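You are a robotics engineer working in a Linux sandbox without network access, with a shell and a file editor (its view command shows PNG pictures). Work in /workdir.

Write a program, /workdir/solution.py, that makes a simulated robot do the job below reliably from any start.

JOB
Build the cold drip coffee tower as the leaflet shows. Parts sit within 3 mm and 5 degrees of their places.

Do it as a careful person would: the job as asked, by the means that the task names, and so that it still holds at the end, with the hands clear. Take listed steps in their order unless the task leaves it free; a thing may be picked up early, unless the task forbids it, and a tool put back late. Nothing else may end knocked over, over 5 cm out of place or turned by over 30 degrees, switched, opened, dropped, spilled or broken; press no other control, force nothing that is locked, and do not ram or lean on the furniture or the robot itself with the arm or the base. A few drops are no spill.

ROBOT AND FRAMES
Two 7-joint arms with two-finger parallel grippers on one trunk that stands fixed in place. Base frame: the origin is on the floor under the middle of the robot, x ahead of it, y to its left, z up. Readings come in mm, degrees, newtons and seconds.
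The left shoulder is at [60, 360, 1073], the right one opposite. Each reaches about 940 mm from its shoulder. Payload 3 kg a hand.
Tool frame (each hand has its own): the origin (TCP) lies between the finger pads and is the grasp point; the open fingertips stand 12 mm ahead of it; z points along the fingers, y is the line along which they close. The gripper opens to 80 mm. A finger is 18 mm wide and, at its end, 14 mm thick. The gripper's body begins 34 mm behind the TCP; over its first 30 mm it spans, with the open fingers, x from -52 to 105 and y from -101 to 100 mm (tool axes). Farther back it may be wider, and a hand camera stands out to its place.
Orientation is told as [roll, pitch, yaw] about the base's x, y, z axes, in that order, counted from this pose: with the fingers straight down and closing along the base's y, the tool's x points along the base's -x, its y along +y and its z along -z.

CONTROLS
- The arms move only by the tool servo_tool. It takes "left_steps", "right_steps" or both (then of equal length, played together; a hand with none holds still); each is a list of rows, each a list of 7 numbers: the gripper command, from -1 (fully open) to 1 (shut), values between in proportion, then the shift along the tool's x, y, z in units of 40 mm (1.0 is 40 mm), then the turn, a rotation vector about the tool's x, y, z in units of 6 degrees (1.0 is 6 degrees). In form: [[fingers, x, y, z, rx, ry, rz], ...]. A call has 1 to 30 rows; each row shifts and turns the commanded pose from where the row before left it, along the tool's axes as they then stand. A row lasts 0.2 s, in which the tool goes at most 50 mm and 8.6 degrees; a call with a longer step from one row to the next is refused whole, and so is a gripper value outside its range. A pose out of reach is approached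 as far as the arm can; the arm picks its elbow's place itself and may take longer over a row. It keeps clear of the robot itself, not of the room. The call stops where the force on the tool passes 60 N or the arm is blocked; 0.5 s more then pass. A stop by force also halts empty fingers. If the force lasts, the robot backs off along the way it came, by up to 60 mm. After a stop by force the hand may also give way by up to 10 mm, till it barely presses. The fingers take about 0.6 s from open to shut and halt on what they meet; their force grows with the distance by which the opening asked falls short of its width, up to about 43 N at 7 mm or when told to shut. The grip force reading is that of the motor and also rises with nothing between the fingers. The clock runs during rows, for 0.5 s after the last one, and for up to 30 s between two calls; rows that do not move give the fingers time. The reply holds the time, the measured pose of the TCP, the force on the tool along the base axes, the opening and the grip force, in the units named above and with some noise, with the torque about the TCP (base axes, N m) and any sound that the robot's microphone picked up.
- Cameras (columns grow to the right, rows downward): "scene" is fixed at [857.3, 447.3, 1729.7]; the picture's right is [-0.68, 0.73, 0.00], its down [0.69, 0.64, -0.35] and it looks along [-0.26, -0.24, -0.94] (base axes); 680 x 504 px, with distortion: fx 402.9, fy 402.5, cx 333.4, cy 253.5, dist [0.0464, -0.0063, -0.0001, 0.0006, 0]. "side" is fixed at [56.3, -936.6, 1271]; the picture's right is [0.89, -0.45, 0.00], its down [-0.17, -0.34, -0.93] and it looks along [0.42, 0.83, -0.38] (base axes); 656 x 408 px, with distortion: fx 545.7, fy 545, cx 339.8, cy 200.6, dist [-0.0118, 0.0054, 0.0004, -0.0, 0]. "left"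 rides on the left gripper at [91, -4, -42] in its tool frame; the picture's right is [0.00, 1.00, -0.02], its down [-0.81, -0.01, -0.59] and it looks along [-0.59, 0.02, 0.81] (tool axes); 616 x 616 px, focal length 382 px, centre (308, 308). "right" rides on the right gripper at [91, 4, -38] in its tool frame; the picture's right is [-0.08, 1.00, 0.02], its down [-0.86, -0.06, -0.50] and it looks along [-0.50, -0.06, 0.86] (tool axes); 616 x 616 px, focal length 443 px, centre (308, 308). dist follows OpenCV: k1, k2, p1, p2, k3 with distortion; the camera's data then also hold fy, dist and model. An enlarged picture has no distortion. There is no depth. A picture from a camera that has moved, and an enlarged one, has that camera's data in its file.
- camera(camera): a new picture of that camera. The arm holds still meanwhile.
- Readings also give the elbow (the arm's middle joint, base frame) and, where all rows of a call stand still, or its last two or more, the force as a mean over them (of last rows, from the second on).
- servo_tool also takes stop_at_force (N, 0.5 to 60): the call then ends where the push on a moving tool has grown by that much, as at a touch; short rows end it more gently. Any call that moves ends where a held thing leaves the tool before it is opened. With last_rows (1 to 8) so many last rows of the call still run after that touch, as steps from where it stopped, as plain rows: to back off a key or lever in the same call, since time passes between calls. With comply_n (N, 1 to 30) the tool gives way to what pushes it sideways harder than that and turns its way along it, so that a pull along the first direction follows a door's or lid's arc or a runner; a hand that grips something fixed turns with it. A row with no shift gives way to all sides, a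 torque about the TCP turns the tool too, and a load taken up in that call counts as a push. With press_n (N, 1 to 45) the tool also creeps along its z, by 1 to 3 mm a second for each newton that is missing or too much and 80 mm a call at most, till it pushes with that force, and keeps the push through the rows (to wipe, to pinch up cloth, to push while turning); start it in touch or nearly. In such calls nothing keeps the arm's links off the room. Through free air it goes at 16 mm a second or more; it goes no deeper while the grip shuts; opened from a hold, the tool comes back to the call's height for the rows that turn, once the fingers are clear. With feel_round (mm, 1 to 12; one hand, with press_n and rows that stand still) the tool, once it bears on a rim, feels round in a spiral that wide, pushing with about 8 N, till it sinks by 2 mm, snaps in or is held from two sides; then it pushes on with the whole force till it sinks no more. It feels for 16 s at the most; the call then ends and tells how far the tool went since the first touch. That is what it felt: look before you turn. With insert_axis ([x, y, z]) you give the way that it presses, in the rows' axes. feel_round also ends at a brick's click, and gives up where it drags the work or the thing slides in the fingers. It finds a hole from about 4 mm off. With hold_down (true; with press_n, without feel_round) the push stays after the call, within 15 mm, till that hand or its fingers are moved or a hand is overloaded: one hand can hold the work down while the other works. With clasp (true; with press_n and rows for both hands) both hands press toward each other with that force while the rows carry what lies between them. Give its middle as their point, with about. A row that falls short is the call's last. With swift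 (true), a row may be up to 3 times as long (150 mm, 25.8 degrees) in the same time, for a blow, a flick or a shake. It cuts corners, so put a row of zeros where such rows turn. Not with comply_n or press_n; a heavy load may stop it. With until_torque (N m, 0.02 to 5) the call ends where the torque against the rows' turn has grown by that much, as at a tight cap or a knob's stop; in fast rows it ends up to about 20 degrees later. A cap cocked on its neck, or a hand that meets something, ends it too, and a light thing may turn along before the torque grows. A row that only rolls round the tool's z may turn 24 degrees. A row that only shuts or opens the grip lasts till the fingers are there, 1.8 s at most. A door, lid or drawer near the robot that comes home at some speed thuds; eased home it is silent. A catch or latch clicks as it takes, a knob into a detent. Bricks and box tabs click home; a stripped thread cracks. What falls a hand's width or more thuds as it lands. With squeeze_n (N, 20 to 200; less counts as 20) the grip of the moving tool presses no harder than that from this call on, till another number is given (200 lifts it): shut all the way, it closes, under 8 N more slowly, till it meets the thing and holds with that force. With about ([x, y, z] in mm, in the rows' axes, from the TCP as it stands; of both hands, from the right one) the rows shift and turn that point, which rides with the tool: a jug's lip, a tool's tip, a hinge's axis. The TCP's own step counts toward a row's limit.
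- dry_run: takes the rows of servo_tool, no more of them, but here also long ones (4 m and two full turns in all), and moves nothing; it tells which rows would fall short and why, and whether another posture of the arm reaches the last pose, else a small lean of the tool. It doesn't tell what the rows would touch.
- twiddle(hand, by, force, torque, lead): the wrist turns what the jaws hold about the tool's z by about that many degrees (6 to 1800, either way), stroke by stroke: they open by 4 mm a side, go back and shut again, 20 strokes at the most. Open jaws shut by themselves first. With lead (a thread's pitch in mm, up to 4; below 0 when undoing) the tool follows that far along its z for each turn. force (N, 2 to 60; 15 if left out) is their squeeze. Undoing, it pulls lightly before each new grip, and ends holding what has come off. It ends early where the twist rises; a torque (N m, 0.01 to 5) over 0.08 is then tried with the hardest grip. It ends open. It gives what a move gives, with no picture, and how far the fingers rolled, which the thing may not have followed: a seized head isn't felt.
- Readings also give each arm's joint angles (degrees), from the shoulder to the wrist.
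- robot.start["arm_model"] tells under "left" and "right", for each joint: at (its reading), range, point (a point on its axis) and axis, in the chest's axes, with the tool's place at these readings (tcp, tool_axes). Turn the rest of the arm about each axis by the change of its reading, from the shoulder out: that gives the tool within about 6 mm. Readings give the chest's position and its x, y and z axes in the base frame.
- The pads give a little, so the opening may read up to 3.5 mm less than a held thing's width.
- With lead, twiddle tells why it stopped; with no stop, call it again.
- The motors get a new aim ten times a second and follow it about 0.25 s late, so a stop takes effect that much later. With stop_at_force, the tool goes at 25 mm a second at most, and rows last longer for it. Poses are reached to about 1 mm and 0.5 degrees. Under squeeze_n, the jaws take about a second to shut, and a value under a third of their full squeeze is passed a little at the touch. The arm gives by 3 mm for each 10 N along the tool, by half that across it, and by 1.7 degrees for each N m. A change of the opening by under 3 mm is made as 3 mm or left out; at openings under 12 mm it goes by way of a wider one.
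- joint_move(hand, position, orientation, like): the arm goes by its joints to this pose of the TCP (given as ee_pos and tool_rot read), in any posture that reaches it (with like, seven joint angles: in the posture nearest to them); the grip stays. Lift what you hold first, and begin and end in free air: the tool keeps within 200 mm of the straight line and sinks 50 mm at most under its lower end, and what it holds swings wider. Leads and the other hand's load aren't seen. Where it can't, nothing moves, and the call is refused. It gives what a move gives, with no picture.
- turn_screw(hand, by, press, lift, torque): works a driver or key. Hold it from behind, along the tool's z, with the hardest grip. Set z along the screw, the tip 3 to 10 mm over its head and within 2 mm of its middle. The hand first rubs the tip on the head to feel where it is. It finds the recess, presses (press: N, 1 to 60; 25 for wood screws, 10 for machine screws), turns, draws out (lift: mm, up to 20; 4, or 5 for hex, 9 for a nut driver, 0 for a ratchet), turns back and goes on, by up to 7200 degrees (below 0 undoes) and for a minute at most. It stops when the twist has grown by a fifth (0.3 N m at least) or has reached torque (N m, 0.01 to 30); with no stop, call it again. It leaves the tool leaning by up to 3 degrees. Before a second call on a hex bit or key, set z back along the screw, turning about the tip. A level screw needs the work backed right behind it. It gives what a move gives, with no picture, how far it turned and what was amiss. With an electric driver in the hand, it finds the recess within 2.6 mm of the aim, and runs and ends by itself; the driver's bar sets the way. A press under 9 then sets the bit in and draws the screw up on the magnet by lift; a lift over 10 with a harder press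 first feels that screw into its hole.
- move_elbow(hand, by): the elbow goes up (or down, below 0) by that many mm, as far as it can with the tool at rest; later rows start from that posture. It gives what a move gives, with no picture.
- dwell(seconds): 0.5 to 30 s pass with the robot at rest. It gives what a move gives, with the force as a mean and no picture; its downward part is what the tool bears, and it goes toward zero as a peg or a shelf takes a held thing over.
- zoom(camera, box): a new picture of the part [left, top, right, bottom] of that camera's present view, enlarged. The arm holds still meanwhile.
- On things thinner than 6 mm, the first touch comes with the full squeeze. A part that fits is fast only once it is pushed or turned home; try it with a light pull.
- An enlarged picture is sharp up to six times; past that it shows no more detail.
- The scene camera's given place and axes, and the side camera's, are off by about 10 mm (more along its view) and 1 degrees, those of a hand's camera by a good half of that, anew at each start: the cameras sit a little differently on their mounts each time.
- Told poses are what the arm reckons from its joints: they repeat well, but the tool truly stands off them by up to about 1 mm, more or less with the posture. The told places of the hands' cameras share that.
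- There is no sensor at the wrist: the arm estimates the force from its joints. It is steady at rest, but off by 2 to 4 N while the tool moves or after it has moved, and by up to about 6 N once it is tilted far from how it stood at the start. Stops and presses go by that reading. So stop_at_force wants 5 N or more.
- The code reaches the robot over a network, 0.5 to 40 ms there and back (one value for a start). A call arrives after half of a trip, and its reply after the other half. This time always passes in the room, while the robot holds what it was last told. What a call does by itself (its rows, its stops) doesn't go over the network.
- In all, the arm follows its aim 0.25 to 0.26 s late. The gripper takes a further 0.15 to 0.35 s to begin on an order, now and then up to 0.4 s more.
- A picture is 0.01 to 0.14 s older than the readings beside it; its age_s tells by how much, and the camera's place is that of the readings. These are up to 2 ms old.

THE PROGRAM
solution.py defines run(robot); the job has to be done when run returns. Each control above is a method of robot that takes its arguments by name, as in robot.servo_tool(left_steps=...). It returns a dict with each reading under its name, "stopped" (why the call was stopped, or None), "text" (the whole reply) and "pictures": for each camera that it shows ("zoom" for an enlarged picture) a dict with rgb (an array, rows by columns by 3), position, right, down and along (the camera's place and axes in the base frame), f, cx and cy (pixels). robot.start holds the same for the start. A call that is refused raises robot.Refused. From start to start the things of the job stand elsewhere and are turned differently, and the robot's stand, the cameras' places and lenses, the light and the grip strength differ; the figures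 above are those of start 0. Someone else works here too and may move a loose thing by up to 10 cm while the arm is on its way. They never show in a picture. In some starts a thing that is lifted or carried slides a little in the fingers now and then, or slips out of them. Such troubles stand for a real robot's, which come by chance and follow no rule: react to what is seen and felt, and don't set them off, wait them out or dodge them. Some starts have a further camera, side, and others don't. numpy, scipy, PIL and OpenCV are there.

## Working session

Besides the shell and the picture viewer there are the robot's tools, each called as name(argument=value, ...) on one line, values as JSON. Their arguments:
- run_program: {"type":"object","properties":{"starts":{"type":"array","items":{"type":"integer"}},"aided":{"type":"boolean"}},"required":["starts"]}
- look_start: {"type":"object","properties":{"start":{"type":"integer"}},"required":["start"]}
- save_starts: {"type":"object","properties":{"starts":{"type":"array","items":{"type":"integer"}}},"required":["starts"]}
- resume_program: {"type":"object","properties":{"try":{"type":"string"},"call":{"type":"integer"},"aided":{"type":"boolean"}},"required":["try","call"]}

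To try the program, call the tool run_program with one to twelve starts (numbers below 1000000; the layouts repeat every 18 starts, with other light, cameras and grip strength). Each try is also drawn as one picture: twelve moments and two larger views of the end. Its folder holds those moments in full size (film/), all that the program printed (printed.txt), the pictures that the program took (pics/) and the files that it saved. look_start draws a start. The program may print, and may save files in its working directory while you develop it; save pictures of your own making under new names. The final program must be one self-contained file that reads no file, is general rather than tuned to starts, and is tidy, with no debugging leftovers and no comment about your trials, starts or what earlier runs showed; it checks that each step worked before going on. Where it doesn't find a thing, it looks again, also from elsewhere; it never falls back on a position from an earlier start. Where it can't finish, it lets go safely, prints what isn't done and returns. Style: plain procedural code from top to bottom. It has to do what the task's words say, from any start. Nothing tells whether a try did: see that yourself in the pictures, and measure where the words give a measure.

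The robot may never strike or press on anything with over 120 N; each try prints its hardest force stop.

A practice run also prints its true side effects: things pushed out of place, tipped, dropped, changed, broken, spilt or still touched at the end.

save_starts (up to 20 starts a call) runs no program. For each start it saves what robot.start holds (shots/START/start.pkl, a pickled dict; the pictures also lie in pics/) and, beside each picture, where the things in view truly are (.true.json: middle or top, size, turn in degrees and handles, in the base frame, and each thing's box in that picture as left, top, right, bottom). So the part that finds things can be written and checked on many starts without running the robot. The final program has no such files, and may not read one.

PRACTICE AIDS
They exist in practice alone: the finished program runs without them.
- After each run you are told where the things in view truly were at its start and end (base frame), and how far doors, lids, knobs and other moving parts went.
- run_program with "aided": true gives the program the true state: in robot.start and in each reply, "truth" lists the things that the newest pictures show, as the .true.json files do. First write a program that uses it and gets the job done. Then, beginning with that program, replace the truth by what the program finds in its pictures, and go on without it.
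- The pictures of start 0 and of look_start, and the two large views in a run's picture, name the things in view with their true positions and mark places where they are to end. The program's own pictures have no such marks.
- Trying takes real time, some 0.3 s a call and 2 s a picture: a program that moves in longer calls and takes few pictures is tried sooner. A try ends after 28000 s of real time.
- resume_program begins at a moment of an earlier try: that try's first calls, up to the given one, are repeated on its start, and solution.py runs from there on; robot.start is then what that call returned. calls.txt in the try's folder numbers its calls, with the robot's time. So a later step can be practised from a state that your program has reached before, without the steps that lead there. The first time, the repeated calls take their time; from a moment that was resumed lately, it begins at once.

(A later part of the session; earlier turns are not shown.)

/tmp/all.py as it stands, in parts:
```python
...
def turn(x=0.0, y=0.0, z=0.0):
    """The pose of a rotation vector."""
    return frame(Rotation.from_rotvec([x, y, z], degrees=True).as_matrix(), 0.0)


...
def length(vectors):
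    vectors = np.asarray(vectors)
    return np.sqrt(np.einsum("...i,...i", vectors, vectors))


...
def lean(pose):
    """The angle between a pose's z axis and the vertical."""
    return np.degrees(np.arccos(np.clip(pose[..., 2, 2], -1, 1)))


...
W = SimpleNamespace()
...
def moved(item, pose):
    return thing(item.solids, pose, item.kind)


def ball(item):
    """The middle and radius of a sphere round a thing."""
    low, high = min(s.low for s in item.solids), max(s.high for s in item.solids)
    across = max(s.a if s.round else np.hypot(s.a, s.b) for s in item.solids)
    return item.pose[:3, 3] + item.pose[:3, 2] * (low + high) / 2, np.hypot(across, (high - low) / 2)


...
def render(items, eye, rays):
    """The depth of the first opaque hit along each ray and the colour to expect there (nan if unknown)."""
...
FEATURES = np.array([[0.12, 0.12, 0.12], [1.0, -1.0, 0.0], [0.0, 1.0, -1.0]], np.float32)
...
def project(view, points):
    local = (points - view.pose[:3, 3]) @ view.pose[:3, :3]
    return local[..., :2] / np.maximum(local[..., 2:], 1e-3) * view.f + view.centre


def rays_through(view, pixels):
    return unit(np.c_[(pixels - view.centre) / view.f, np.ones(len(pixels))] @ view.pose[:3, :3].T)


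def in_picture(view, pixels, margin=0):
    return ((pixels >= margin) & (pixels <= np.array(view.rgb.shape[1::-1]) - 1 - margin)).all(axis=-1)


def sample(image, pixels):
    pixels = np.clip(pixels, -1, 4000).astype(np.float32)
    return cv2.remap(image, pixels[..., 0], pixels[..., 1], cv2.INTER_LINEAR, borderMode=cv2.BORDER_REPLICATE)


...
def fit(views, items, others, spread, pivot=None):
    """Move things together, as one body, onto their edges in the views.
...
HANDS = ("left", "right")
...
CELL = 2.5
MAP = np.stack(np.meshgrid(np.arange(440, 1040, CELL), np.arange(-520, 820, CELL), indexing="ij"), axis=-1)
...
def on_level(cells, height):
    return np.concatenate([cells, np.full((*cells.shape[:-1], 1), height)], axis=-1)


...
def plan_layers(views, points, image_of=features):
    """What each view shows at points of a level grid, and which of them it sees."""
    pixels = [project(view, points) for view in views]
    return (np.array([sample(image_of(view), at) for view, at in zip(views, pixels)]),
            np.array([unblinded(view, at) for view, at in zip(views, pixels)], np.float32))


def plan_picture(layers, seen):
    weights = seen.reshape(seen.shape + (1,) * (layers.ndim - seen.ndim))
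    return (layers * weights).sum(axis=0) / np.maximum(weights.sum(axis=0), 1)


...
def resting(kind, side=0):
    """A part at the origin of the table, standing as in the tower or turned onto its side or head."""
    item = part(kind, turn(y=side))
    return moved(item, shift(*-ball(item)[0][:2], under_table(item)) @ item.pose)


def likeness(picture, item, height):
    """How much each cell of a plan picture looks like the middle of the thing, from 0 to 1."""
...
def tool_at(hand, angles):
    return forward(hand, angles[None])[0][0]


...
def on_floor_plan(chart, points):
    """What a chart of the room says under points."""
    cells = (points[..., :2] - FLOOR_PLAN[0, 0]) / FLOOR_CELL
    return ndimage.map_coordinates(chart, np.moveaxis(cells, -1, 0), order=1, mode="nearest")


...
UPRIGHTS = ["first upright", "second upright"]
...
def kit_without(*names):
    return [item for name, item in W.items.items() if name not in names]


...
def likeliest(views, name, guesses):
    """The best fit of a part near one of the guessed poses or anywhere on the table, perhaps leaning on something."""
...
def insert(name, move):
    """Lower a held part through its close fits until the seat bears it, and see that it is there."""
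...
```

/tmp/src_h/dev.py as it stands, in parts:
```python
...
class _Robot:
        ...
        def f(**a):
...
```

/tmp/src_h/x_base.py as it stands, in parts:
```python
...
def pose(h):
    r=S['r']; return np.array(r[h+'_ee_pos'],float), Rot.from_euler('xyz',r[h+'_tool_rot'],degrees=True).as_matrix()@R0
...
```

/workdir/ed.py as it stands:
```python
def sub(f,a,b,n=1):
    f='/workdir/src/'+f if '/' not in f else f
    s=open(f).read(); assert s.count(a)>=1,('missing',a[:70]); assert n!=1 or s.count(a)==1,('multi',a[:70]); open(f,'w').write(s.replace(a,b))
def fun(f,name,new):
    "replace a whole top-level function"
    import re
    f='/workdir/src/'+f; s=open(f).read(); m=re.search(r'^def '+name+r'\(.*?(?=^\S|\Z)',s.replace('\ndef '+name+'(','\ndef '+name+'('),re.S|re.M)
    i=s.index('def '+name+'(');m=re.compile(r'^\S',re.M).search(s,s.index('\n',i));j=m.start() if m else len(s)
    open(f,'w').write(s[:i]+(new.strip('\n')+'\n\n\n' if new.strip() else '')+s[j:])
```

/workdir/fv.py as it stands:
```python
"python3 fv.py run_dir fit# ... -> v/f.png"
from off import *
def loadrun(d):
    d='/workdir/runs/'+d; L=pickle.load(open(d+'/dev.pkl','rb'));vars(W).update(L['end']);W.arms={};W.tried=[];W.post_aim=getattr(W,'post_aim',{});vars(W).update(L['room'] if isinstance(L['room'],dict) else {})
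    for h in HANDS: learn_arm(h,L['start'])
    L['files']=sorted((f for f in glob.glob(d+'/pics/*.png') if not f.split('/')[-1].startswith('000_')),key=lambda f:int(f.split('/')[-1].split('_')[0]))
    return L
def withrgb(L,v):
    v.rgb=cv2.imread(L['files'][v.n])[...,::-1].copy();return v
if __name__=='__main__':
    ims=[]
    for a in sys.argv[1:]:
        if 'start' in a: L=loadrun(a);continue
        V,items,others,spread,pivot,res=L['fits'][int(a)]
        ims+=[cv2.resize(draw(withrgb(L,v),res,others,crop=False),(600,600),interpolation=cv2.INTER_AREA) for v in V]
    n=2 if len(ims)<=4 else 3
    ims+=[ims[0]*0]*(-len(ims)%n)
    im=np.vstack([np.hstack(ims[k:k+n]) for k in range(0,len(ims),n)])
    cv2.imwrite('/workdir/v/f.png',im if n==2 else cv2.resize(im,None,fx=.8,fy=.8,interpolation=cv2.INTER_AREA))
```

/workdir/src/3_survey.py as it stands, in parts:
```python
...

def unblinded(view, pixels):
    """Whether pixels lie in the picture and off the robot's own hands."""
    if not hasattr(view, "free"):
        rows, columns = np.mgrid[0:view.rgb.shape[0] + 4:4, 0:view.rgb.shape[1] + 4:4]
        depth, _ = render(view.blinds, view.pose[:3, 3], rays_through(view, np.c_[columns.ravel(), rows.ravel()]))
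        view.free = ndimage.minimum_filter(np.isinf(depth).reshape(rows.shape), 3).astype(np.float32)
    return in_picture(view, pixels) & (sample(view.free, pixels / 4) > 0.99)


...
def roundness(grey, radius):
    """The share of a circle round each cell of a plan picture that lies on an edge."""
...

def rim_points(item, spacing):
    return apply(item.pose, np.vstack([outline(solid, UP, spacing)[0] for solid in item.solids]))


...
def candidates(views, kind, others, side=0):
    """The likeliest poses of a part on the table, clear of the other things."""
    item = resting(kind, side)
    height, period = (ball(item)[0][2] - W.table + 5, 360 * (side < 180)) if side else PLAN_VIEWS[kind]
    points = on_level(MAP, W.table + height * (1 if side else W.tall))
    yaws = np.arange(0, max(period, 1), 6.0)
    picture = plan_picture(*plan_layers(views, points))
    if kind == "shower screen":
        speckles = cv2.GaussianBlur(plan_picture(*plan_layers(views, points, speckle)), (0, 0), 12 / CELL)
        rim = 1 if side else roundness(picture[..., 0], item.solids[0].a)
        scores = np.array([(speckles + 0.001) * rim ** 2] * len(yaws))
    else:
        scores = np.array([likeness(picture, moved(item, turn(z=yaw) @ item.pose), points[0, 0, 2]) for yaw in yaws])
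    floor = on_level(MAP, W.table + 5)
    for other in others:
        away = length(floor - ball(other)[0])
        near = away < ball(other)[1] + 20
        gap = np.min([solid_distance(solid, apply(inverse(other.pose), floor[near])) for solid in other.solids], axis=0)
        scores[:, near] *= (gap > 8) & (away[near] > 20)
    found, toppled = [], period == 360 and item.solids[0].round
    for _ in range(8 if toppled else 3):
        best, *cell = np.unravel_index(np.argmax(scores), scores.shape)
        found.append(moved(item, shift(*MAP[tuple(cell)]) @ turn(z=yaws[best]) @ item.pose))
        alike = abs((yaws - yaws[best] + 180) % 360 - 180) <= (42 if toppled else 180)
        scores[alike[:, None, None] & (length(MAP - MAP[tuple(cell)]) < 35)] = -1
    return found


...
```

View /workdir/runs/035_start158/film.png

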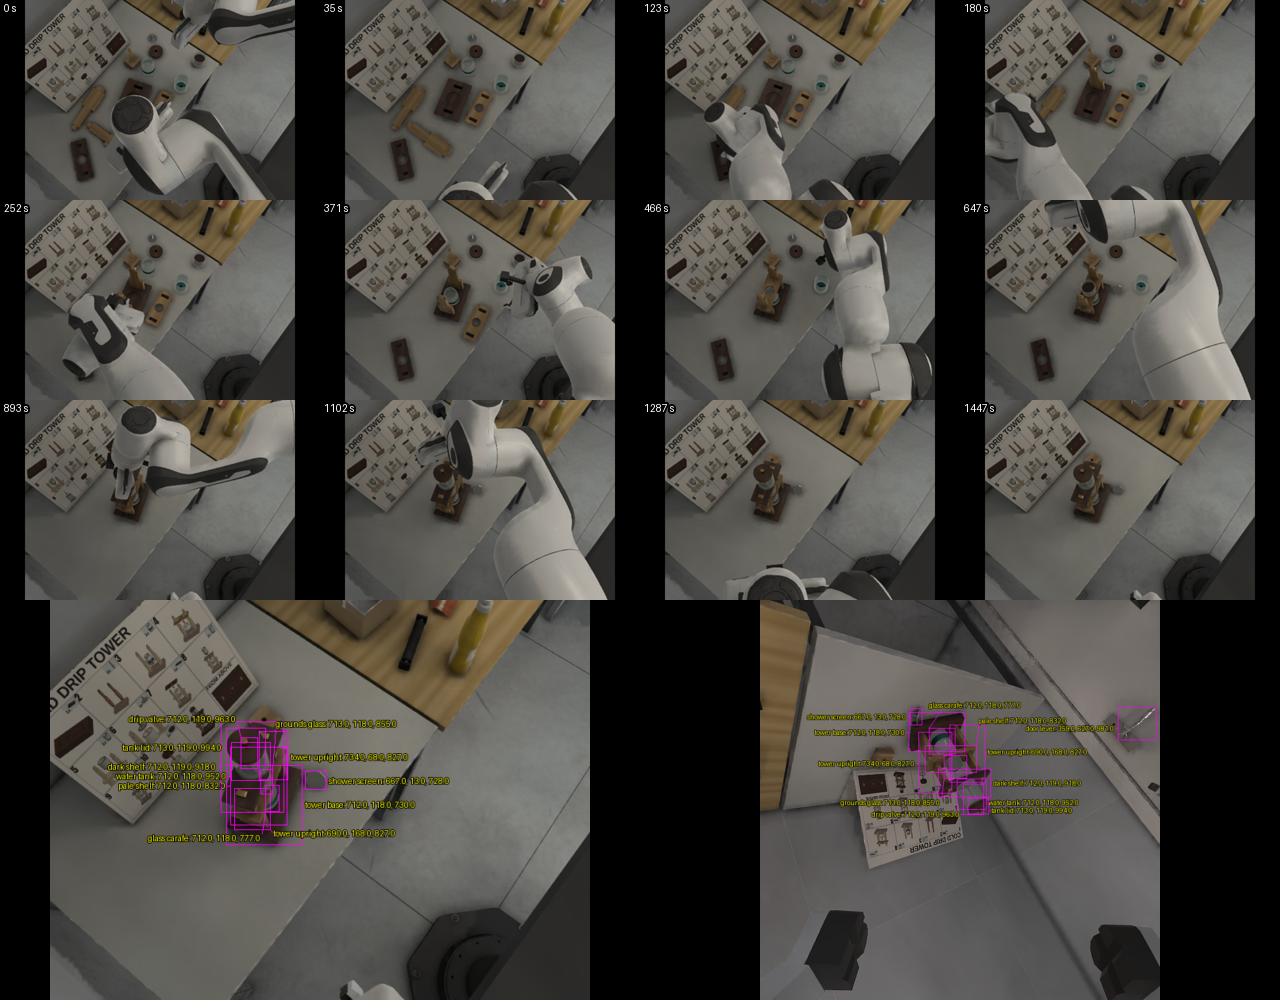

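```bash
cd /workdir && export OMP_NUM_THREADS=1 && cat > t21.py <<'EOF'
from fv import *
L=loadrun('035_start158')
ims=[]
for n in range(115,127):
    v=withrgb(L,L['views'][n]);im=np.clip(v.rgb[...,::-1]*1.5,0,255).astype(np.uint8).copy()
    p=project(v,np.array([[667,13,728.]]))[0]
    cv2.circle(im,tuple(np.clip(p,-999,9999).astype(int).tolist()),50,(0,0,255),1);cv2.putText(im,v.camera[0]+str(n),(5,25),0,.9,(0,255,255),2)
    ims.append(cv2.resize(im,(400,400),interpolation=cv2.INTER_AREA))
cv2.imwrite('v/f.png',np.vstack([np.hstack(ims[k:k+4]) for k in range(0,12,4)]))
EOF
python3 t21.py; for f in t6 t7 t8 t9 t10 t11 t12 t13; do echo "$f: $(head -1 $f.py | cut -c1-100) $(grep -c searches $f.py)"; done; grep -l "LIKELIEST.*shower" runs/*/dev.txt
```

```text
t6: from off import * 0
t7: "route finder test on logged states" 0
t8: from t3 import * 0
t9: "slide recovery: perturb believed in-hand pose, replay sight_joint, compare with unperturbed" 0
t10: "crops of the screen in survey views" 0
t11: "screen cues on all stored surveys" 0
t12: from t11 import * 0
t13: import glob,re,sys,numpy as np 0
runs/018_start4/dev.txt
runs/024_start1/dev.txt
runs/024_start11/dev.txt
runs/024_start30/dev.txt
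runs/025_start46/dev.txt
runs/027_start54/dev.txt
runs/027_start55/dev.txt
runs/027_start66/dev.txt
runs/028_start74/dev.txt
runs/033_start123/dev.txt
runs/033_start129/dev.txt
runs/034_start124/dev.txt
runs/034_start147/dev.txt
runs/035_start150/dev.txt
runs/035_start158/dev.txt
```

View /workdir/v/f.png

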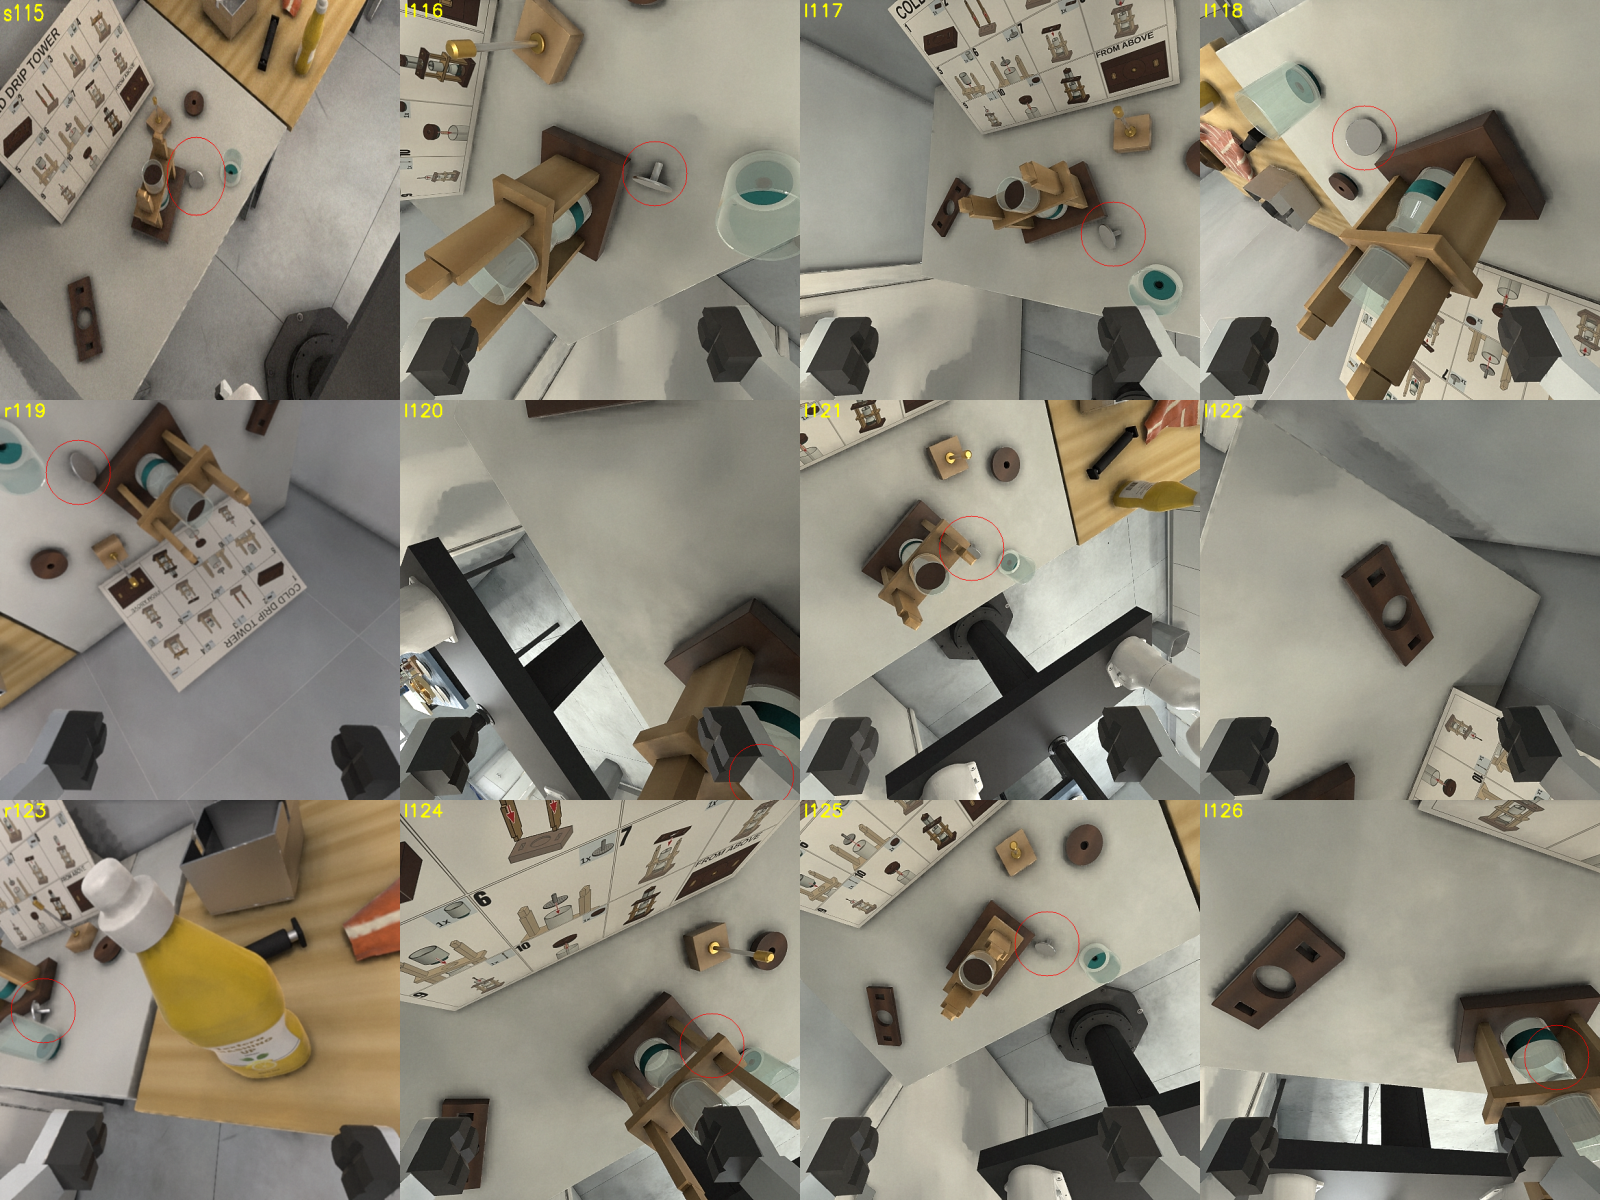

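```bash
cd /workdir && export OMP_NUM_THREADS=1 && cat > t22.py <<'EOF'
"replay logged searches: python3 t22.py name-substring part nparts"
from fv import *
def cases(sub='',most=3):
    for d in sorted(glob.glob('runs/0[2-9]*_start*')):
        try: T=open(d+'/dev.txt').read()
        except: continue
        if not any('LIKELIEST' in l and sub in l for l in T.split('\n')): continue
        try: L=loadrun(d[5:])
        except Exception as e: continue
        n={}
        for k,(V,name,guesses,st,tr) in enumerate(L.get('searches',[])):
            if sub not in name or not tr: continue
            kind=st['items'][name].kind
            T=[t for t in tr if kind in t['name']]
            if kind=='upright':
                o=ball(st['items'][[u for u in UPRIGHTS if u!=name][0]])[0];T=sorted(T,key=lambda t:-length(t['centre']-o))
            if not T or T[0]['centre'][2]<st['table']-20: continue
            t=T[0];key=(name,tuple(np.round(np.array(t['centre'])/8)));n[key]=n.get(key,0)+1
            if n[key]>most: continue
            vars(W).update(st)
            for v in V: withrgb(L,v)
            yield d[5:],k,V,name,guesses,t
if __name__=='__main__':
    for i,(d,k,V,name,guesses,t) in enumerate(cases(sys.argv[1])):
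        if i%int(sys.argv[3])!=int(sys.argv[2]): continue
        t0=time.time();r=likeliest(V,name,guesses);it=r.items[0];e=length(ball(it)[0]-t['centre'])
        print(d,k,name,'sh %.2f n %d'%(r.share,r.count),'err %.0f'%e,'lean %.0f/%d'%(lean(it.pose),t['tilt']),'BAD'*int(e>10),'%.1fs'%(time.time()-t0),flush=True)
EOF
(python3 t22.py '' 0 2 > /tmp/a0.txt 2>&1 & python3 t22.py '' 1 2 > /tmp/a1.txt 2>&1; wait); sort -V /tmp/a0.txt /tmp/a1.txt > /tmp/search_old.txt; wc -l /tmp/search_old.txt; grep "BAD\|screen\|Error" /tmp/search_old.txt
```

```text
231 /tmp/search_old.txt
024_start1 0 shower screen sh 0.70 n 149 err 1 lean 0/0  1.0s
024_start1 1 shower screen sh 0.71 n 224 err 2 lean 0/0  1.5s
024_start1 2 shower screen sh 0.76 n 135 err 0 lean 2/0  0.9s
024_start1 4 shower screen sh 0.61 n 136 err 18 lean 1/0 BAD 1.0s
024_start1 5 shower screen sh 0.55 n 210 err 15 lean 7/0 BAD 1.5s
024_start1 6 shower screen sh 0.80 n 50 err 307 lean 0/0 BAD 1.0s
024_start4 0 tank lid sh 0.75 n 310 err 179 lean 178/0 BAD 0.8s
024_start4 1 tank lid sh 0.83 n 473 err 179 lean 178/0 BAD 1.3s
024_start11 0 shower screen sh 0.85 n 47 err 381 lean 0/0 BAD 1.0s
024_start11 1 shower screen sh 0.55 n 130 err 385 lean 0/0 BAD 1.5s
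024_start11 2 shower screen sh 0.64 n 80 err 382 lean 0/0 BAD 0.8s
025_start45 4 base sh 0.40 n 125 err 321 lean 0/0 BAD 1.8s
025_start45 5 base sh 0.23 n 325 err 322 lean 1/0 BAD 2.3s
025_start45 6 base sh 0.14 n 533 err 322 lean 1/0 BAD 2.4s
025_start46 0 shower screen sh 0.57 n 59 err 2 lean 0/0  0.9s
025_start46 1 shower screen sh 0.57 n 59 err 2 lean 0/0  1.3s
025_start46 2 shower screen sh 0.73 n 111 err 2 lean 0/0  1.3s
025_start48 4 base sh 0.36 n 129 err 460 lean 0/31 BAD 1.9s
025_start48 5 base sh 0.37 n 129 err 593 lean 0/35 BAD 2.5s
025_start48 6 base sh 0.21 n 259 err 424 lean 1/50 BAD 2.3s
025_start48 7 base sh 0.13 n 554 err 795 lean 7/87 BAD 2.5s
025_start48 8 base sh 0.36 n 129 err 902 lean 0/87 BAD 2.4s
025_start48 9 base sh 0.36 n 129 err 902 lean 0/87 BAD 2.3s
025_start48 10 base sh 0.38 n 129 err 617 lean 0/47 BAD 2.4s
025_start48 14 base sh 0.37 n 129 err 899 lean 0/82 BAD 2.1s
025_start48 15 base sh 0.41 n 327 err 918 lean 13/82 BAD 2.4s
025_start48 16 base sh 0.33 n 336 err 465 lean 0/71 BAD 2.3s
025_start48 17 base sh 0.17 n 237 err 745 lean 0/74 BAD 2.6s
025_start48 18 base sh 0.31 n 183 err 462 lean 0/35 BAD 1.8s
025_start48 19 base sh 0.38 n 129 err 817 lean 0/44 BAD 2.5s
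025_start48 20 base sh 0.13 n 407 err 466 lean 0/50 BAD 2.3s
025_start48 21 base sh 0.38 n 129 err 905 lean 0/96 BAD 2.6s
025_start48 22 base sh 0.38 n 129 err 679 lean 0/39 BAD 2.2s
025_start48 23 base sh 0.38 n 129 err 790 lean 0/35 BAD 2.5s
025_start48 24 base sh 0.14 n 248 err 349 lean 0/64 BAD 2.1s
025_start48 25 base sh 0.25 n 481 err 551 lean 2/75 BAD 2.6s
025_start48 26 base sh 0.10 n 395 err 750 lean 0/74 BAD 2.3s
025_start48 27 base sh 0.38 n 129 err 606 lean 0/20 BAD 2.4s
025_start48 28 base sh 0.10 n 312 err 739 lean 0/74 BAD 2.3s
025_start48 31 base sh 0.14 n 357 err 120 lean 1/13 BAD 2.5s
025_start48 32 base sh 0.12 n 240 err 481 lean 0/32 BAD 1.9s
025_start48 33 base sh 0.16 n 432 err 143 lean 4/25 BAD 2.6s
025_start48 34 base sh 0.12 n 240 err 456 lean 0/51 BAD 2.3s
025_start48 35 base sh 0.28 n 390 err 523 lean 2/71 BAD 2.8s
025_start48 36 base sh 0.10 n 600 err 714 lean 0/71 BAD 2.6s
025_start48 37 base sh 0.35 n 139 err 873 lean 0/71 BAD 2.7s
025_start48 38 base sh 0.11 n 530 err 525 lean 2/52 BAD 2.5s
025_start48 39 base sh 0.13 n 633 err 540 lean 7/70 BAD 2.5s
025_start48 40 base sh 0.13 n 256 err 424 lean 0/17 BAD 2.3s
025_start48 41 base sh 0.31 n 102 err 428 lean 0/69 BAD 2.2s
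025_start48 44 base sh 0.37 n 129 err 505 lean 0/10 BAD 2.0s
025_start48 46 base sh 0.30 n 157 err 442 lean 0/26 BAD 1.8s
025_start48 47 base sh 0.30 n 508 err 145 lean 4/54 BAD 2.5s
025_start48 48 base sh 0.25 n 485 err 397 lean 0/38 BAD 2.3s
025_start48 49 base sh 0.42 n 102 err 410 lean 0/9 BAD 2.4s
025_start48 50 base sh 0.38 n 129 err 870 lean 0/60 BAD 2.1s
025_start48 51 base sh 0.38 n 129 err 614 lean 0/48 BAD 2.4s
025_start48 52 base sh 0.32 n 151 err 870 lean 0/61 BAD 2.2s
025_start48 53 base sh 0.32 n 151 err 603 lean 0/13 BAD 2.4s
025_start48 54 base sh 0.32 n 151 err 869 lean 0/60 BAD 2.2s
025_start48 59 base sh 0.21 n 235 err 657 lean 0/60 BAD 2.4s
025_start48 60 base sh 0.32 n 97 err 416 lean 0/24 BAD 1.8s
025_start48 61 base sh 0.17 n 628 err 51 lean 1/59 BAD 2.5s
025_start48 62 base sh 0.17 n 626 err 310 lean 1/59 BAD 2.3s
025_start48 63 base sh 0.22 n 458 err 178 lean 7/72 BAD 2.4s
025_start48 64 base sh 0.10 n 249 err 700 lean 0/59 BAD 2.2s
027_start54 0 shower screen sh 0.89 n 114 err 3 lean 0/0  0.8s
027_start54 1 shower screen sh 0.89 n 114 err 3 lean 0/0  1.2s
027_start54 2 shower screen sh 0.74 n 179 err 3 lean 0/0  1.4s
027_start55 0 shower screen sh 0.86 n 150 err 0 lean 2/0  1.1s
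027_start55 1 shower screen sh 0.82 n 244 err 0 lean 2/0  1.7s
027_start64 0 carafe sh 0.62 n 361 err 20 lean 90/90 BAD 5.1s
027_start66 0 shower screen sh 0.87 n 112 err 1 lean 0/0  1.0s
027_start66 1 shower screen sh 0.76 n 197 err 1 lean 0/0  1.4s
027_start66 2 shower screen sh 0.76 n 197 err 1 lean 0/0  1.4s
028_start74 0 shower screen sh 0.70 n 50 err 452 lean 0/131 BAD 1.2s
028_start74 1 shower screen sh 0.39 n 121 err 19 lean 10/131 BAD 1.4s
028_start74 2 shower screen sh 0.36 n 151 err 20 lean 2/131 BAD 1.7s
030_start111 0 carafe sh 0.30 n 134 err 299 lean 90/9 BAD 4.6s
030_start111 1 carafe sh 0.18 n 262 err 268 lean 90/9 BAD 5.7s
030_start111 2 carafe sh 0.11 n 217 err 154 lean 0/91 BAD 4.9s
030_start111 3 carafe sh 0.11 n 528 err 150 lean 90/91 BAD 5.8s
030_start111 4 grounds glass sh 0.23 n 123 err 286 lean 90/0 BAD 4.6s
030_start111 5 grounds glass sh 0.28 n 50 err 343 lean 0/0 BAD 5.0s
031_start111 0 carafe sh 0.30 n 134 err 299 lean 90/9 BAD 4.5s
031_start111 1 carafe sh 0.07 n 181 err 256 lean 0/9 BAD 5.3s
032_start111 0 carafe sh 0.28 n 127 err 270 lean 90/9 BAD 4.6s
032_start111 1 carafe sh 0.16 n 301 err 295 lean 90/9 BAD 5.9s
033_start123 0 shower screen sh 0.81 n 181 err 0 lean 0/0  1.1s
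033_start123 1 shower screen sh 0.80 n 280 err 2 lean 1/0  1.2s
033_start129 2 shower screen sh 0.57 n 158 err 5 lean 0/0  1.0s
033_start129 3 shower screen sh 0.65 n 279 err 6 lean 4/0  1.4s
034_start124 0 shower screen sh 0.66 n 154 err 1 lean 0/0  1.0s
034_start124 1 shower screen sh 0.67 n 262 err 1 lean 0/0  1.2s
034_start124 2 shower screen sh 0.64 n 153 err 2 lean 0/0  1.0s
034_start147 2 shower screen sh 0.67 n 116 err 1 lean 0/0  1.1s
034_start147 3 shower screen sh 0.66 n 217 err 1 lean 0/0  1.4s
035_start158 4 shower screen sh 0.46 n 59 err 265 lean 1/129 BAD 1.0s
035_start158 5 shower screen sh 0.45 n 155 err 253 lean 7/129 BAD 1.3s
035_start158 6 shower screen sh 0.42 n 160 err 253 lean 7/129 BAD 1.6s
```

```bash
cd /workdir && export OMP_NUM_THREADS=1 && sed -i "s/    for d in sorted(glob.glob('runs\/0\[2-9\]\*_start\*')):/    for d in sorted(glob.glob('runs\/0[2-9]*_start*')):\n        if d[5:] in ('025_start48','025_start45','024_start4') or 'start111' in d: continue/" t22.py && cat > t23.py <<'EOF'
from t22 import *
def mask(view,things):
    rows, columns = np.mgrid[0:view.rgb.shape[0] + 4:4, 0:view.rgb.shape[1] + 4:4]
    depth, _ = render(view.blinds+things, view.pose[:3, 3], rays_through(view, np.c_[columns.ravel(), rows.ravel()]))
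    view.free = ndimage.minimum_filter(np.isinf(depth).reshape(rows.shape), 3).astype(np.float32)
ims=[]
for d,k,V,name,guesses,t in cases('screen',2):
    if t['tilt']<50 and 'start11' not in d: continue
    for v in V: mask(v,kit_without(name)+W.fixtures[:1])
    item=resting(name,127);h=ball(item)[0][2]+5
    P=on_level(MAP,h);pic=plan_picture(*plan_layers(V,P))
    sc=np.max([likeness(pic,moved(item,turn(z=y)@item.pose),h) for y in range(0,360,30)],axis=0)
    rgb=np.clip((pic@np.linalg.inv(FEATURES).T+1)*150,0,255).astype(np.uint8)[...,::-1].copy()
    s=cv2.cvtColor(np.clip(sc/sc.max()*255,0,255).astype(np.uint8),cv2.COLOR_GRAY2BGR)
    c=((np.array(t['centre'][:2])-MAP[0,0])/CELL)[::-1].astype(int).tolist()
    for im in (rgb,s): cv2.circle(im,c,22,(0,0,255),1)
    print(d,k,sc.max(),sc[c[1]-4:c[1]+5,c[0]-4:c[0]+5].max(),t)
    ims.append(np.hstack([rgb,s]))
cv2.imwrite('v/f.png',np.vstack(ims))
EOF
python3 t23.py | cut -c1-250
```

```text
024_start11 0 0.47877985929473443 8.065403081689869e-30 {'name': 'shower screen', 'centre': [758.0, 148.0, 1026.0], 'size': [40.0, 40.0, 26.0], 'yaw': -25.0, 'tilt': 0, 'foot_top_z': [1013.0, 1039.0]}
024_start11 1 0.47877985929473443 1.1584373865159267e-29 {'name': 'shower screen', 'centre': [758.0, 148.0, 1026.0], 'size': [40.0, 40.0, 26.0], 'yaw': -25.0, 'tilt': 0, 'foot_top_z': [1013.0, 1039.0]}
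028_start74 0 0.5156125365178825 3.94409172831931e-29 {'name': 'shower screen', 'centre': [734.0, 75.0, 938.0], 'size': [50.0, 50.0, 28.0], 'yaw': 137.0, 'tilt': 131, 'foot_top_z': [908.0, 968.0]}
028_start74 1 0.5156125365178825 2.594163380045313e-29 {'name': 'shower screen', 'centre': [734.0, 75.0, 938.0], 'size': [50.0, 50.0, 28.0], 'yaw': 137.0, 'tilt': 131, 'foot_top_z': [908.0, 968.0]}
035_start158 4 0.4656459086722895 0.36785229877093556 {'name': 'shower screen', 'centre': [667.0, 13.0, 728.0], 'size': [42.0, 42.0, 25.0], 'yaw': 39.0, 'tilt': 129, 'foot_top_z': [701.0, 756.0]}
035_start158 5 0.45367895411436815 0.41565857220346103 {'name': 'shower screen', 'centre': [667.0, 13.0, 728.0], 'size': [42.0, 42.0, 25.0], 'yaw': 39.0, 'tilt': 129, 'foot_top_z': [701.0, 756.0]}
```

View /workdir/v/f.png

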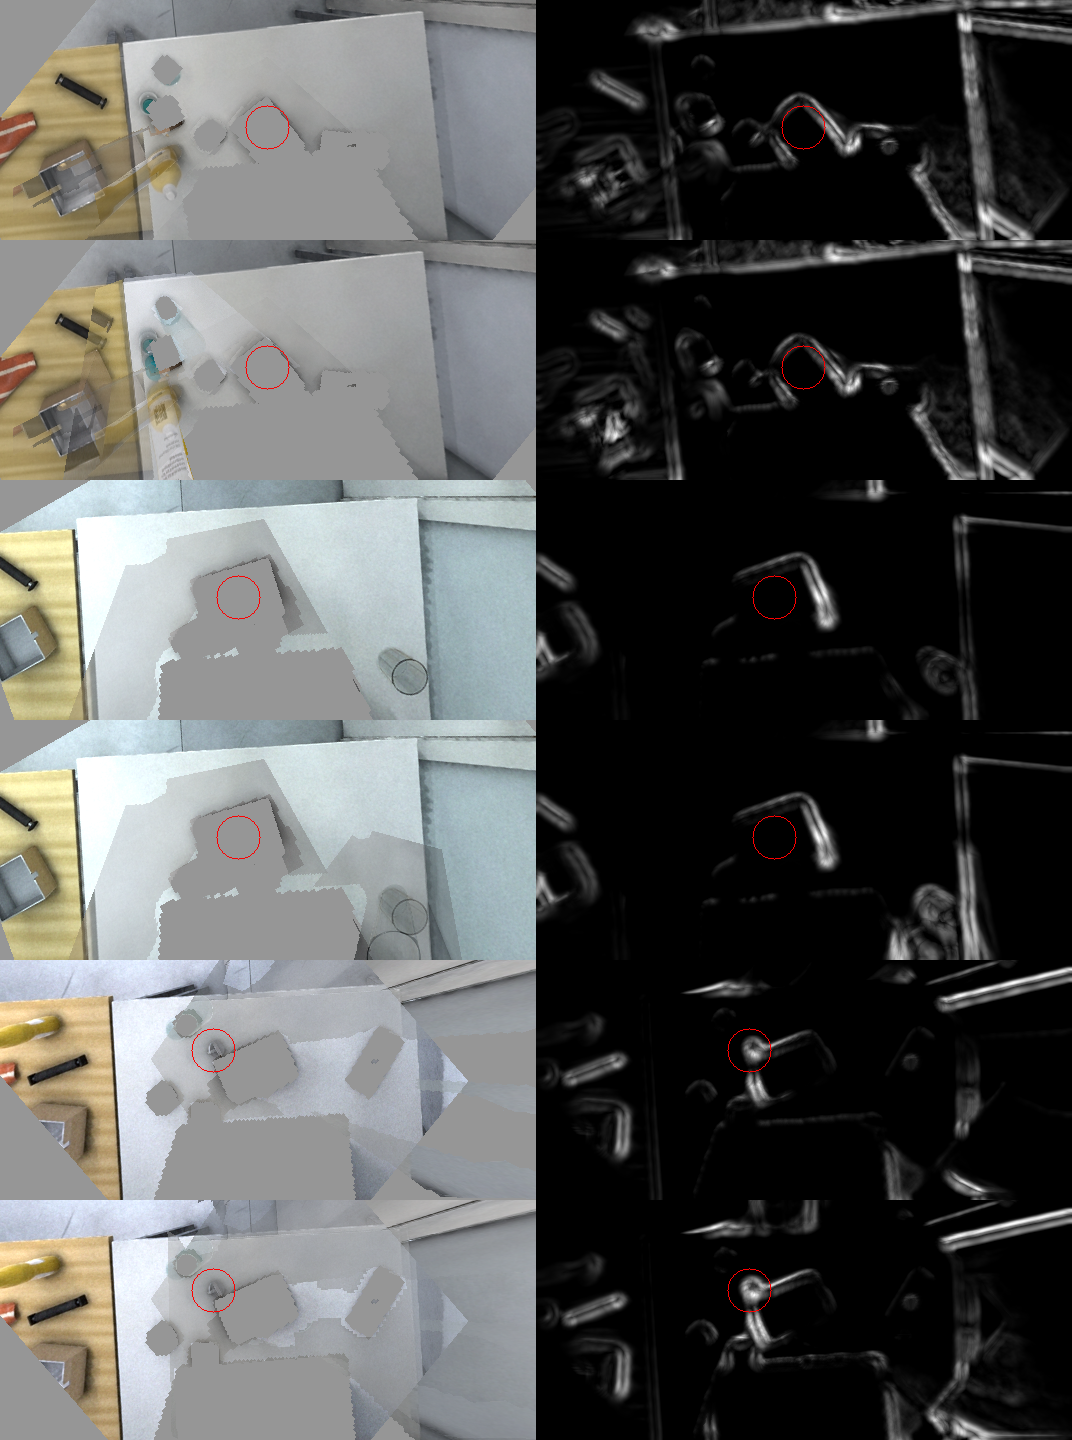

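```bash
cd /workdir && export OMP_NUM_THREADS=1 && cat > sl2.py <<'EOF'
"outcome of slips: fall height, where it ended"
from fv import *
n=0
for d in sorted(glob.glob('runs/0[2-9]*_start*')):
    try: T=open(d+'/dev.txt').read()
    except: continue
    if d[5:8]<'024' or 'SURVEY' not in T: continue
    n+=1
    if 'slipped' not in T: continue
    L=loadrun(d[5:]);lines=T.split('\n')
    idx=[i for i,l in enumerate(lines) if 'slipped' in l]
    P=L['path'];ev=[i for i,p in enumerate(P) if isinstance(p[-1],str) and 'left the tool' in p[-1]]
    for j,i in zip(idx,ev):
        p=P[i];h=0 if 'left hand' in p[-1] else 1;name=lines[j][13:-27]
        z=lambda n:tool_at(HANDS[h],P[n][2][h])[:3,3]-(0,0,W.table)
        nx=[l for l in lines[j:] if 'LIKELIEST' in l and name in l][:2]
        print(d[5:],name,z(i-1).round(),z(i).round(),'inw %.0f'%on_floor_plan(W.inward,z(i)[None])[0],nx and nx[-1].split('lean')[1][-34:],'BUILT' if 'tower is built' in T else 'FAIL')
print(n)
EOF
python3 sl2.py
```

```text
024_start30 second upright [697. 239.  17.] [696. 238.  46.] inw 85  90 ([711.0, 237.0, 724.0], 90) FAIL
024_start4 tank lid [685. -69. 316.] [697. -17. 363.] inw 143  178 ([717.0, -179.0, 859.0], 0) BUILT
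025_start36 tank lid [651. -64.  71.] [675. -87. 170.] inw 79  1 ([674.0, -73.0, 700.0], 0) BUILT
025_start45 carafe [ 764. -240.  124.] [ 731. -167.  165.] inw 88  90 ([675.0, -100.0, 765.0], 90) FAIL
025_start45 carafe [658. -74.  34.] [658. -73.  80.] inw 129  93 ([706.0, -103.0, 764.0], 91) FAIL
025_start46 shower screen [ 591. -223.   84.] [791.  90. 309.] inw 96  1 ([933.0, 297.0, 721.0], 0) BUILT
025_start48 first upright [765. 376.  13.] [765. 375.  44.] inw 28  90 ([785.0, 375.0, 724.0], 90) FAIL
027_start45 first upright [640. 250.  15.] [639. 250.  60.] inw 89  90 ([656.0, 248.0, 745.0], 90) BUILT
027_start48 first upright [740. 376.  63.] [741. 354.  65.] inw 49  90 ([783.0, 359.0, 724.0], 90) BUILT
027_start64 carafe [ 695. -203.   79.] [ 694. -204.  111.] inw 35  89 ([672.0, -143.0, 734.0], 90) BUILT
028_start79 dark shelf [787. 163.  62.] [821. 150. 212.] inw 84  1 ([791.0, 146.0, 744.0], 0) BUILT
028_start80 drip valve [607.  85.  13.] [607.  83.  33.] inw 79  92 ([660.0, 71.0, 812.0], 92) BUILT
029_start104 grounds glass [643. -89. 171.] [648. -17. 214.] inw 79  90 ([719.0, 6.0, 743.0], 90) BUILT
030_start111 carafe [635. -27. 135.] [700. -24. 163.] inw 117  90 ([674.0, -125.0, 784.0], 91) BUILT
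033_start129 grounds glass [ 603. -266.  107.] [ 656. -247.  209.] inw 73  90 ([650.0, -223.0, 782.0], 90) FAIL
034_start147 pale shelf [733. 227.  65.] [744. 229.  73.] inw 114  7 ([767.0, 211.0, 769.0], 7) BUILT
034_start147 shower screen [ 703. -337.   87.] [ 791. -295.  179.] inw 83  0 ([720.0, -234.0, 769.0], 0) BUILT
035_start146 pale shelf [556. 155.  16.] [556. 154.  43.] inw 45  1 ([569.0, 118.0, 770.0], 0) BUILT
035_start150 shower screen [645. 190. 288.] [640. 227. 297.] inw 127  127 ([114.0, 139.0, 57.0], 126) FAIL
035_start151 drip valve [850. -75. 133.] [850. -75. 169.] inw 71  1 ([856.0, -77.0, 810.0], 0) FAIL
035_start151 tank lid [ 622. -256.  194.] [ 638. -161.  458.] inw 64  7 ([273.0, 254.0, 9.0], 0) FAIL
035_start152 water tank [ 667. -188.  124.] [ 714. -130.  175.] inw 76  91 ([619.0, -229.0, 836.0], 91) BUILT
035_start156 pale shelf [895. 288.  64.] [889. 283.  82.] inw 41  0 ([893.0, 241.0, 725.0], 0) BUILT
035_start156 tank lid [ 763. -235.   21.] [ 763. -233.   64.] inw 30  0 ([760.0, -237.0, 727.0], 0) BUILT
035_start158 second upright [813. 332.  18.] [812. 332.  35.] inw 17  90 ([827.0, 262.0, 723.0], 90) FAIL
035_start158 shower screen [769. -41. 266.] [711.  54. 284.] inw 145  7 ([667.0, 13.0, 728.0], 129) FAIL
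035_start160 second upright [656. 385.  15.] [657. 385.  58.] inw 115  90 ([678.0, 386.0, 846.0], 90) BUILT
035_start160 pale shelf [773. 385.  92.] [679. 369. 133.] inw 136  0 ([712.0, 343.0, 848.0], 0) BUILT
035_start160 pale shelf [710. 343.  13.] [710. 343.  44.] inw 167  0 ([711.0, 343.0, 848.0], 0) BUILT
96
```

```bash
cd /workdir && export OMP_NUM_THREADS=1 && cat > /tmp/e.py <<'EOF'
import sys; sys.path.insert(0,'/workdir')
from ed import *
fun('3_survey.py','unblinded','''def masked(view, known=()):
    """A view with a coarse chart of where it shows neither the robot nor the known things."""
    rows, columns = np.mgrid[0:view.rgb.shape[0] + 4:4, 0:view.rgb.shape[1] + 4:4]
    depth, _ = render([*view.blinds, *known], view.pose[:3, 3], rays_through(view, np.c_[columns.ravel(), rows.ravel()]))
    view.free = ndimage.minimum_filter(np.isinf(depth).reshape(rows.shape), 3).astype(np.float32)
    return view


def unblinded(view, pixels):
    """Whether pixels lie in the picture and off what is masked in it."""
    free = view.free if hasattr(view, "free") else masked(view).free
    return in_picture(view, pixels) & (sample(free, pixels / 4) > 0.99)
''')
sub('3_survey.py','''def rim_points(''','''def grey_blobs(layers, seen):
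    """How much each cell of a plan lies among colourless edges that run in more than one direction."""
    slope_x, slope_y = (ndimage.gaussian_filter(layers[..., 0], (0, 0.7, 0.7), order=order) for order in ((0, 1, 0), (0, 0, 1)))
    plain = ndimage.minimum_filter(seen * (length(layers[..., 1:]) < 0.12), (1, 5, 5))
    weights = plain / (slope_x ** 2 + slope_y ** 2 + 0.015 ** 2)
    xx, yy, xy = (ndimage.gaussian_filter(plan_picture(weights * product, seen), 13 / CELL)
                  for product in (slope_x ** 2, slope_y ** 2, slope_x * slope_y))
    return xx + yy - np.hypot(xx - yy, 2 * xy)


def rim_points(''')
sub('3_survey.py','''    picture = plan_picture(*plan_layers(views, points))
    if kind == "shower screen":
''','''    picture = plan_picture(*plan_layers(views, points))
    if kind == "shower screen" and side:
        scores = np.array([grey_blobs(*plan_layers(views, points))] * len(yaws))
    elif kind == "shower screen":
''')
sub('3_survey.py','''        rim = 1 if side else roundness(picture[..., 0], item.solids[0].a)
        scores = np.array([(speckles + 0.001) * rim ** 2] * len(yaws))
''','''        scores = np.array([(speckles + 0.001) * roundness(picture[..., 0], item.solids[0].a) ** 2])
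''')
EOF
python3 /tmp/e.py; cat > t23.py <<'EOF'
from t22 import *
ims=[]
for d,k,V,name,guesses,t in cases('screen',12):
    if '158' not in d or k not in (4,5,6,7,9,11,13,15): continue
    for v in V: masked(v,kit_without(name)+W.fixtures[:1])
    item=resting(name,127);h=ball(item)[0][2]+5
    P=on_level(MAP,h);sc=grey_blobs(*plan_layers(V,P))
    s=cv2.cvtColor(np.clip(sc/sc.max()*255,0,255).astype(np.uint8),cv2.COLOR_GRAY2BGR)
    c=((np.array(t['centre'][:2])-MAP[0,0])/CELL)[::-1].astype(int).tolist()
    cv2.circle(s,c,22,(0,0,255),1)
    print(d,k,sc.max(),sc[c[1]-4:c[1]+5,c[0]-4:c[0]+5].max())
    for it in candidates(V,name,kit_without(name),127):
        r=fit(V,[it],kit_without(name),[6,6,0,0,0,10]);r2=fit(V,r.items,kit_without(name),[1.5]*6)
        print('    ',ball(it)[0].round(),'%.2f %d -> %.2f'%(r.share,r.count,r2.share),ball(r2.items[0])[0].round(),r2.items[0].pose[:3,2]) if k in (4,5,9) else 0
    ims.append(s)
cv2.imwrite('v/f.png',np.vstack([np.hstack(ims[k:k+2]) for k in range(0,len(ims),2)]))
EOF
python3 t23.py
```

```text
035_start158 4 0.38129818 0.37673834
     [652.  12. 727.] 0.28 120 -> 0.28 [661.   9. 727.] [ 0.8  -0.08 -0.6 ]
     [652.  12. 727.] 0.38 104 -> 0.39 [662.  24. 727.] [ 0.54  0.59 -0.6 ]
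     [652.  12. 727.] 0.28 109 -> 0.28 [645.   6. 727.] [-0.05  0.8  -0.6 ]
     [652.  12. 727.] 0.20 109 -> 0.23 [650.  -1. 727.] [-0.6   0.52 -0.6 ]
     [652.  13. 727.] 0.21 122 -> 0.30 [651.  15. 727.] [-0.76 -0.24 -0.6 ]
     [652.  13. 727.] 0.26 126 -> 0.31 [648.  11. 727.] [-0.41 -0.69 -0.6 ]
     [652.  13. 727.] 0.61 118 -> 0.63 [665.  14. 727.] [ 0.41 -0.68 -0.61]
     [552. 482. 727.] 0.14 37 -> 0.14 [553. 482. 727.] [ 0.8  -0.02 -0.6 ]
035_start158 5 0.36437562 0.35924205
     [650.  12. 727.] 0.26 172 -> 0.23 [661.  11. 727.] [ 0.8  -0.06 -0.6 ]
     [650.  12. 727.] 0.32 146 -> 0.36 [662.  23. 727.] [ 0.54  0.59 -0.6 ]
     [650.  12. 727.] 0.18 154 -> 0.21 [645.   8. 727.] [-0.02  0.8  -0.6 ]
     [650.  12. 727.] 0.27 146 -> 0.29 [652.  22. 727.] [-0.68  0.41 -0.6 ]
     [650.  13. 727.] 0.30 172 -> 0.30 [652.  20. 727.] [-0.79 -0.08 -0.6 ]
     [650.  13. 727.] 0.23 183 -> 0.25 [644.  13. 727.] [-0.41 -0.68 -0.6 ]
     [650.  13. 727.] 0.49 173 -> 0.55 [662.  14. 727.] [ 0.25 -0.76 -0.6 ]
     [558. 492. 727.] 0.20 75 -> 0.14 [551. 493. 727.] [ 0.8  -0.01 -0.6 ]
035_start158 6 0.3187884 0.3103683
035_start158 7 0.29238355 0.22632582
035_start158 9 0.23945935 0.17462634
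     [528. 165. 727.] 0.27 147 -> 0.30 [539. 170. 727.] [ 0.8 -0.1 -0.6]
     [528. 165. 727.] 0.16 165 -> 0.22 [518. 164. 727.] [ 0.55  0.58 -0.6 ]
     [528. 165. 727.] 0.20 166 -> 0.25 [520. 165. 727.] [-0.04  0.8  -0.6 ]
     [528. 165. 727.] 0.15 142 -> 0.15 [525. 162. 727.] [-0.66  0.46 -0.6 ]
     [528. 165. 727.] 0.14 141 -> 0.13 [528. 157. 727.] [-0.79 -0.14 -0.6 ]
     [528. 165. 727.] 0.09 138 -> 0.18 [522. 158. 727.] [-0.32 -0.73 -0.6 ]
     [528. 165. 727.] 0.18 145 -> 0.21 [521. 160. 727.] [ 0.27 -0.75 -0.6 ]
     [520. 350. 727.] 0.22 138 -> 0.27 [529. 350. 726.] [ 0.8  -0.03 -0.6 ]
035_start158 11 0.38379496 0.25399444
035_start158 13 0.3119121 0.26058465
035_start158 15 0.30636752 0.15978199
```

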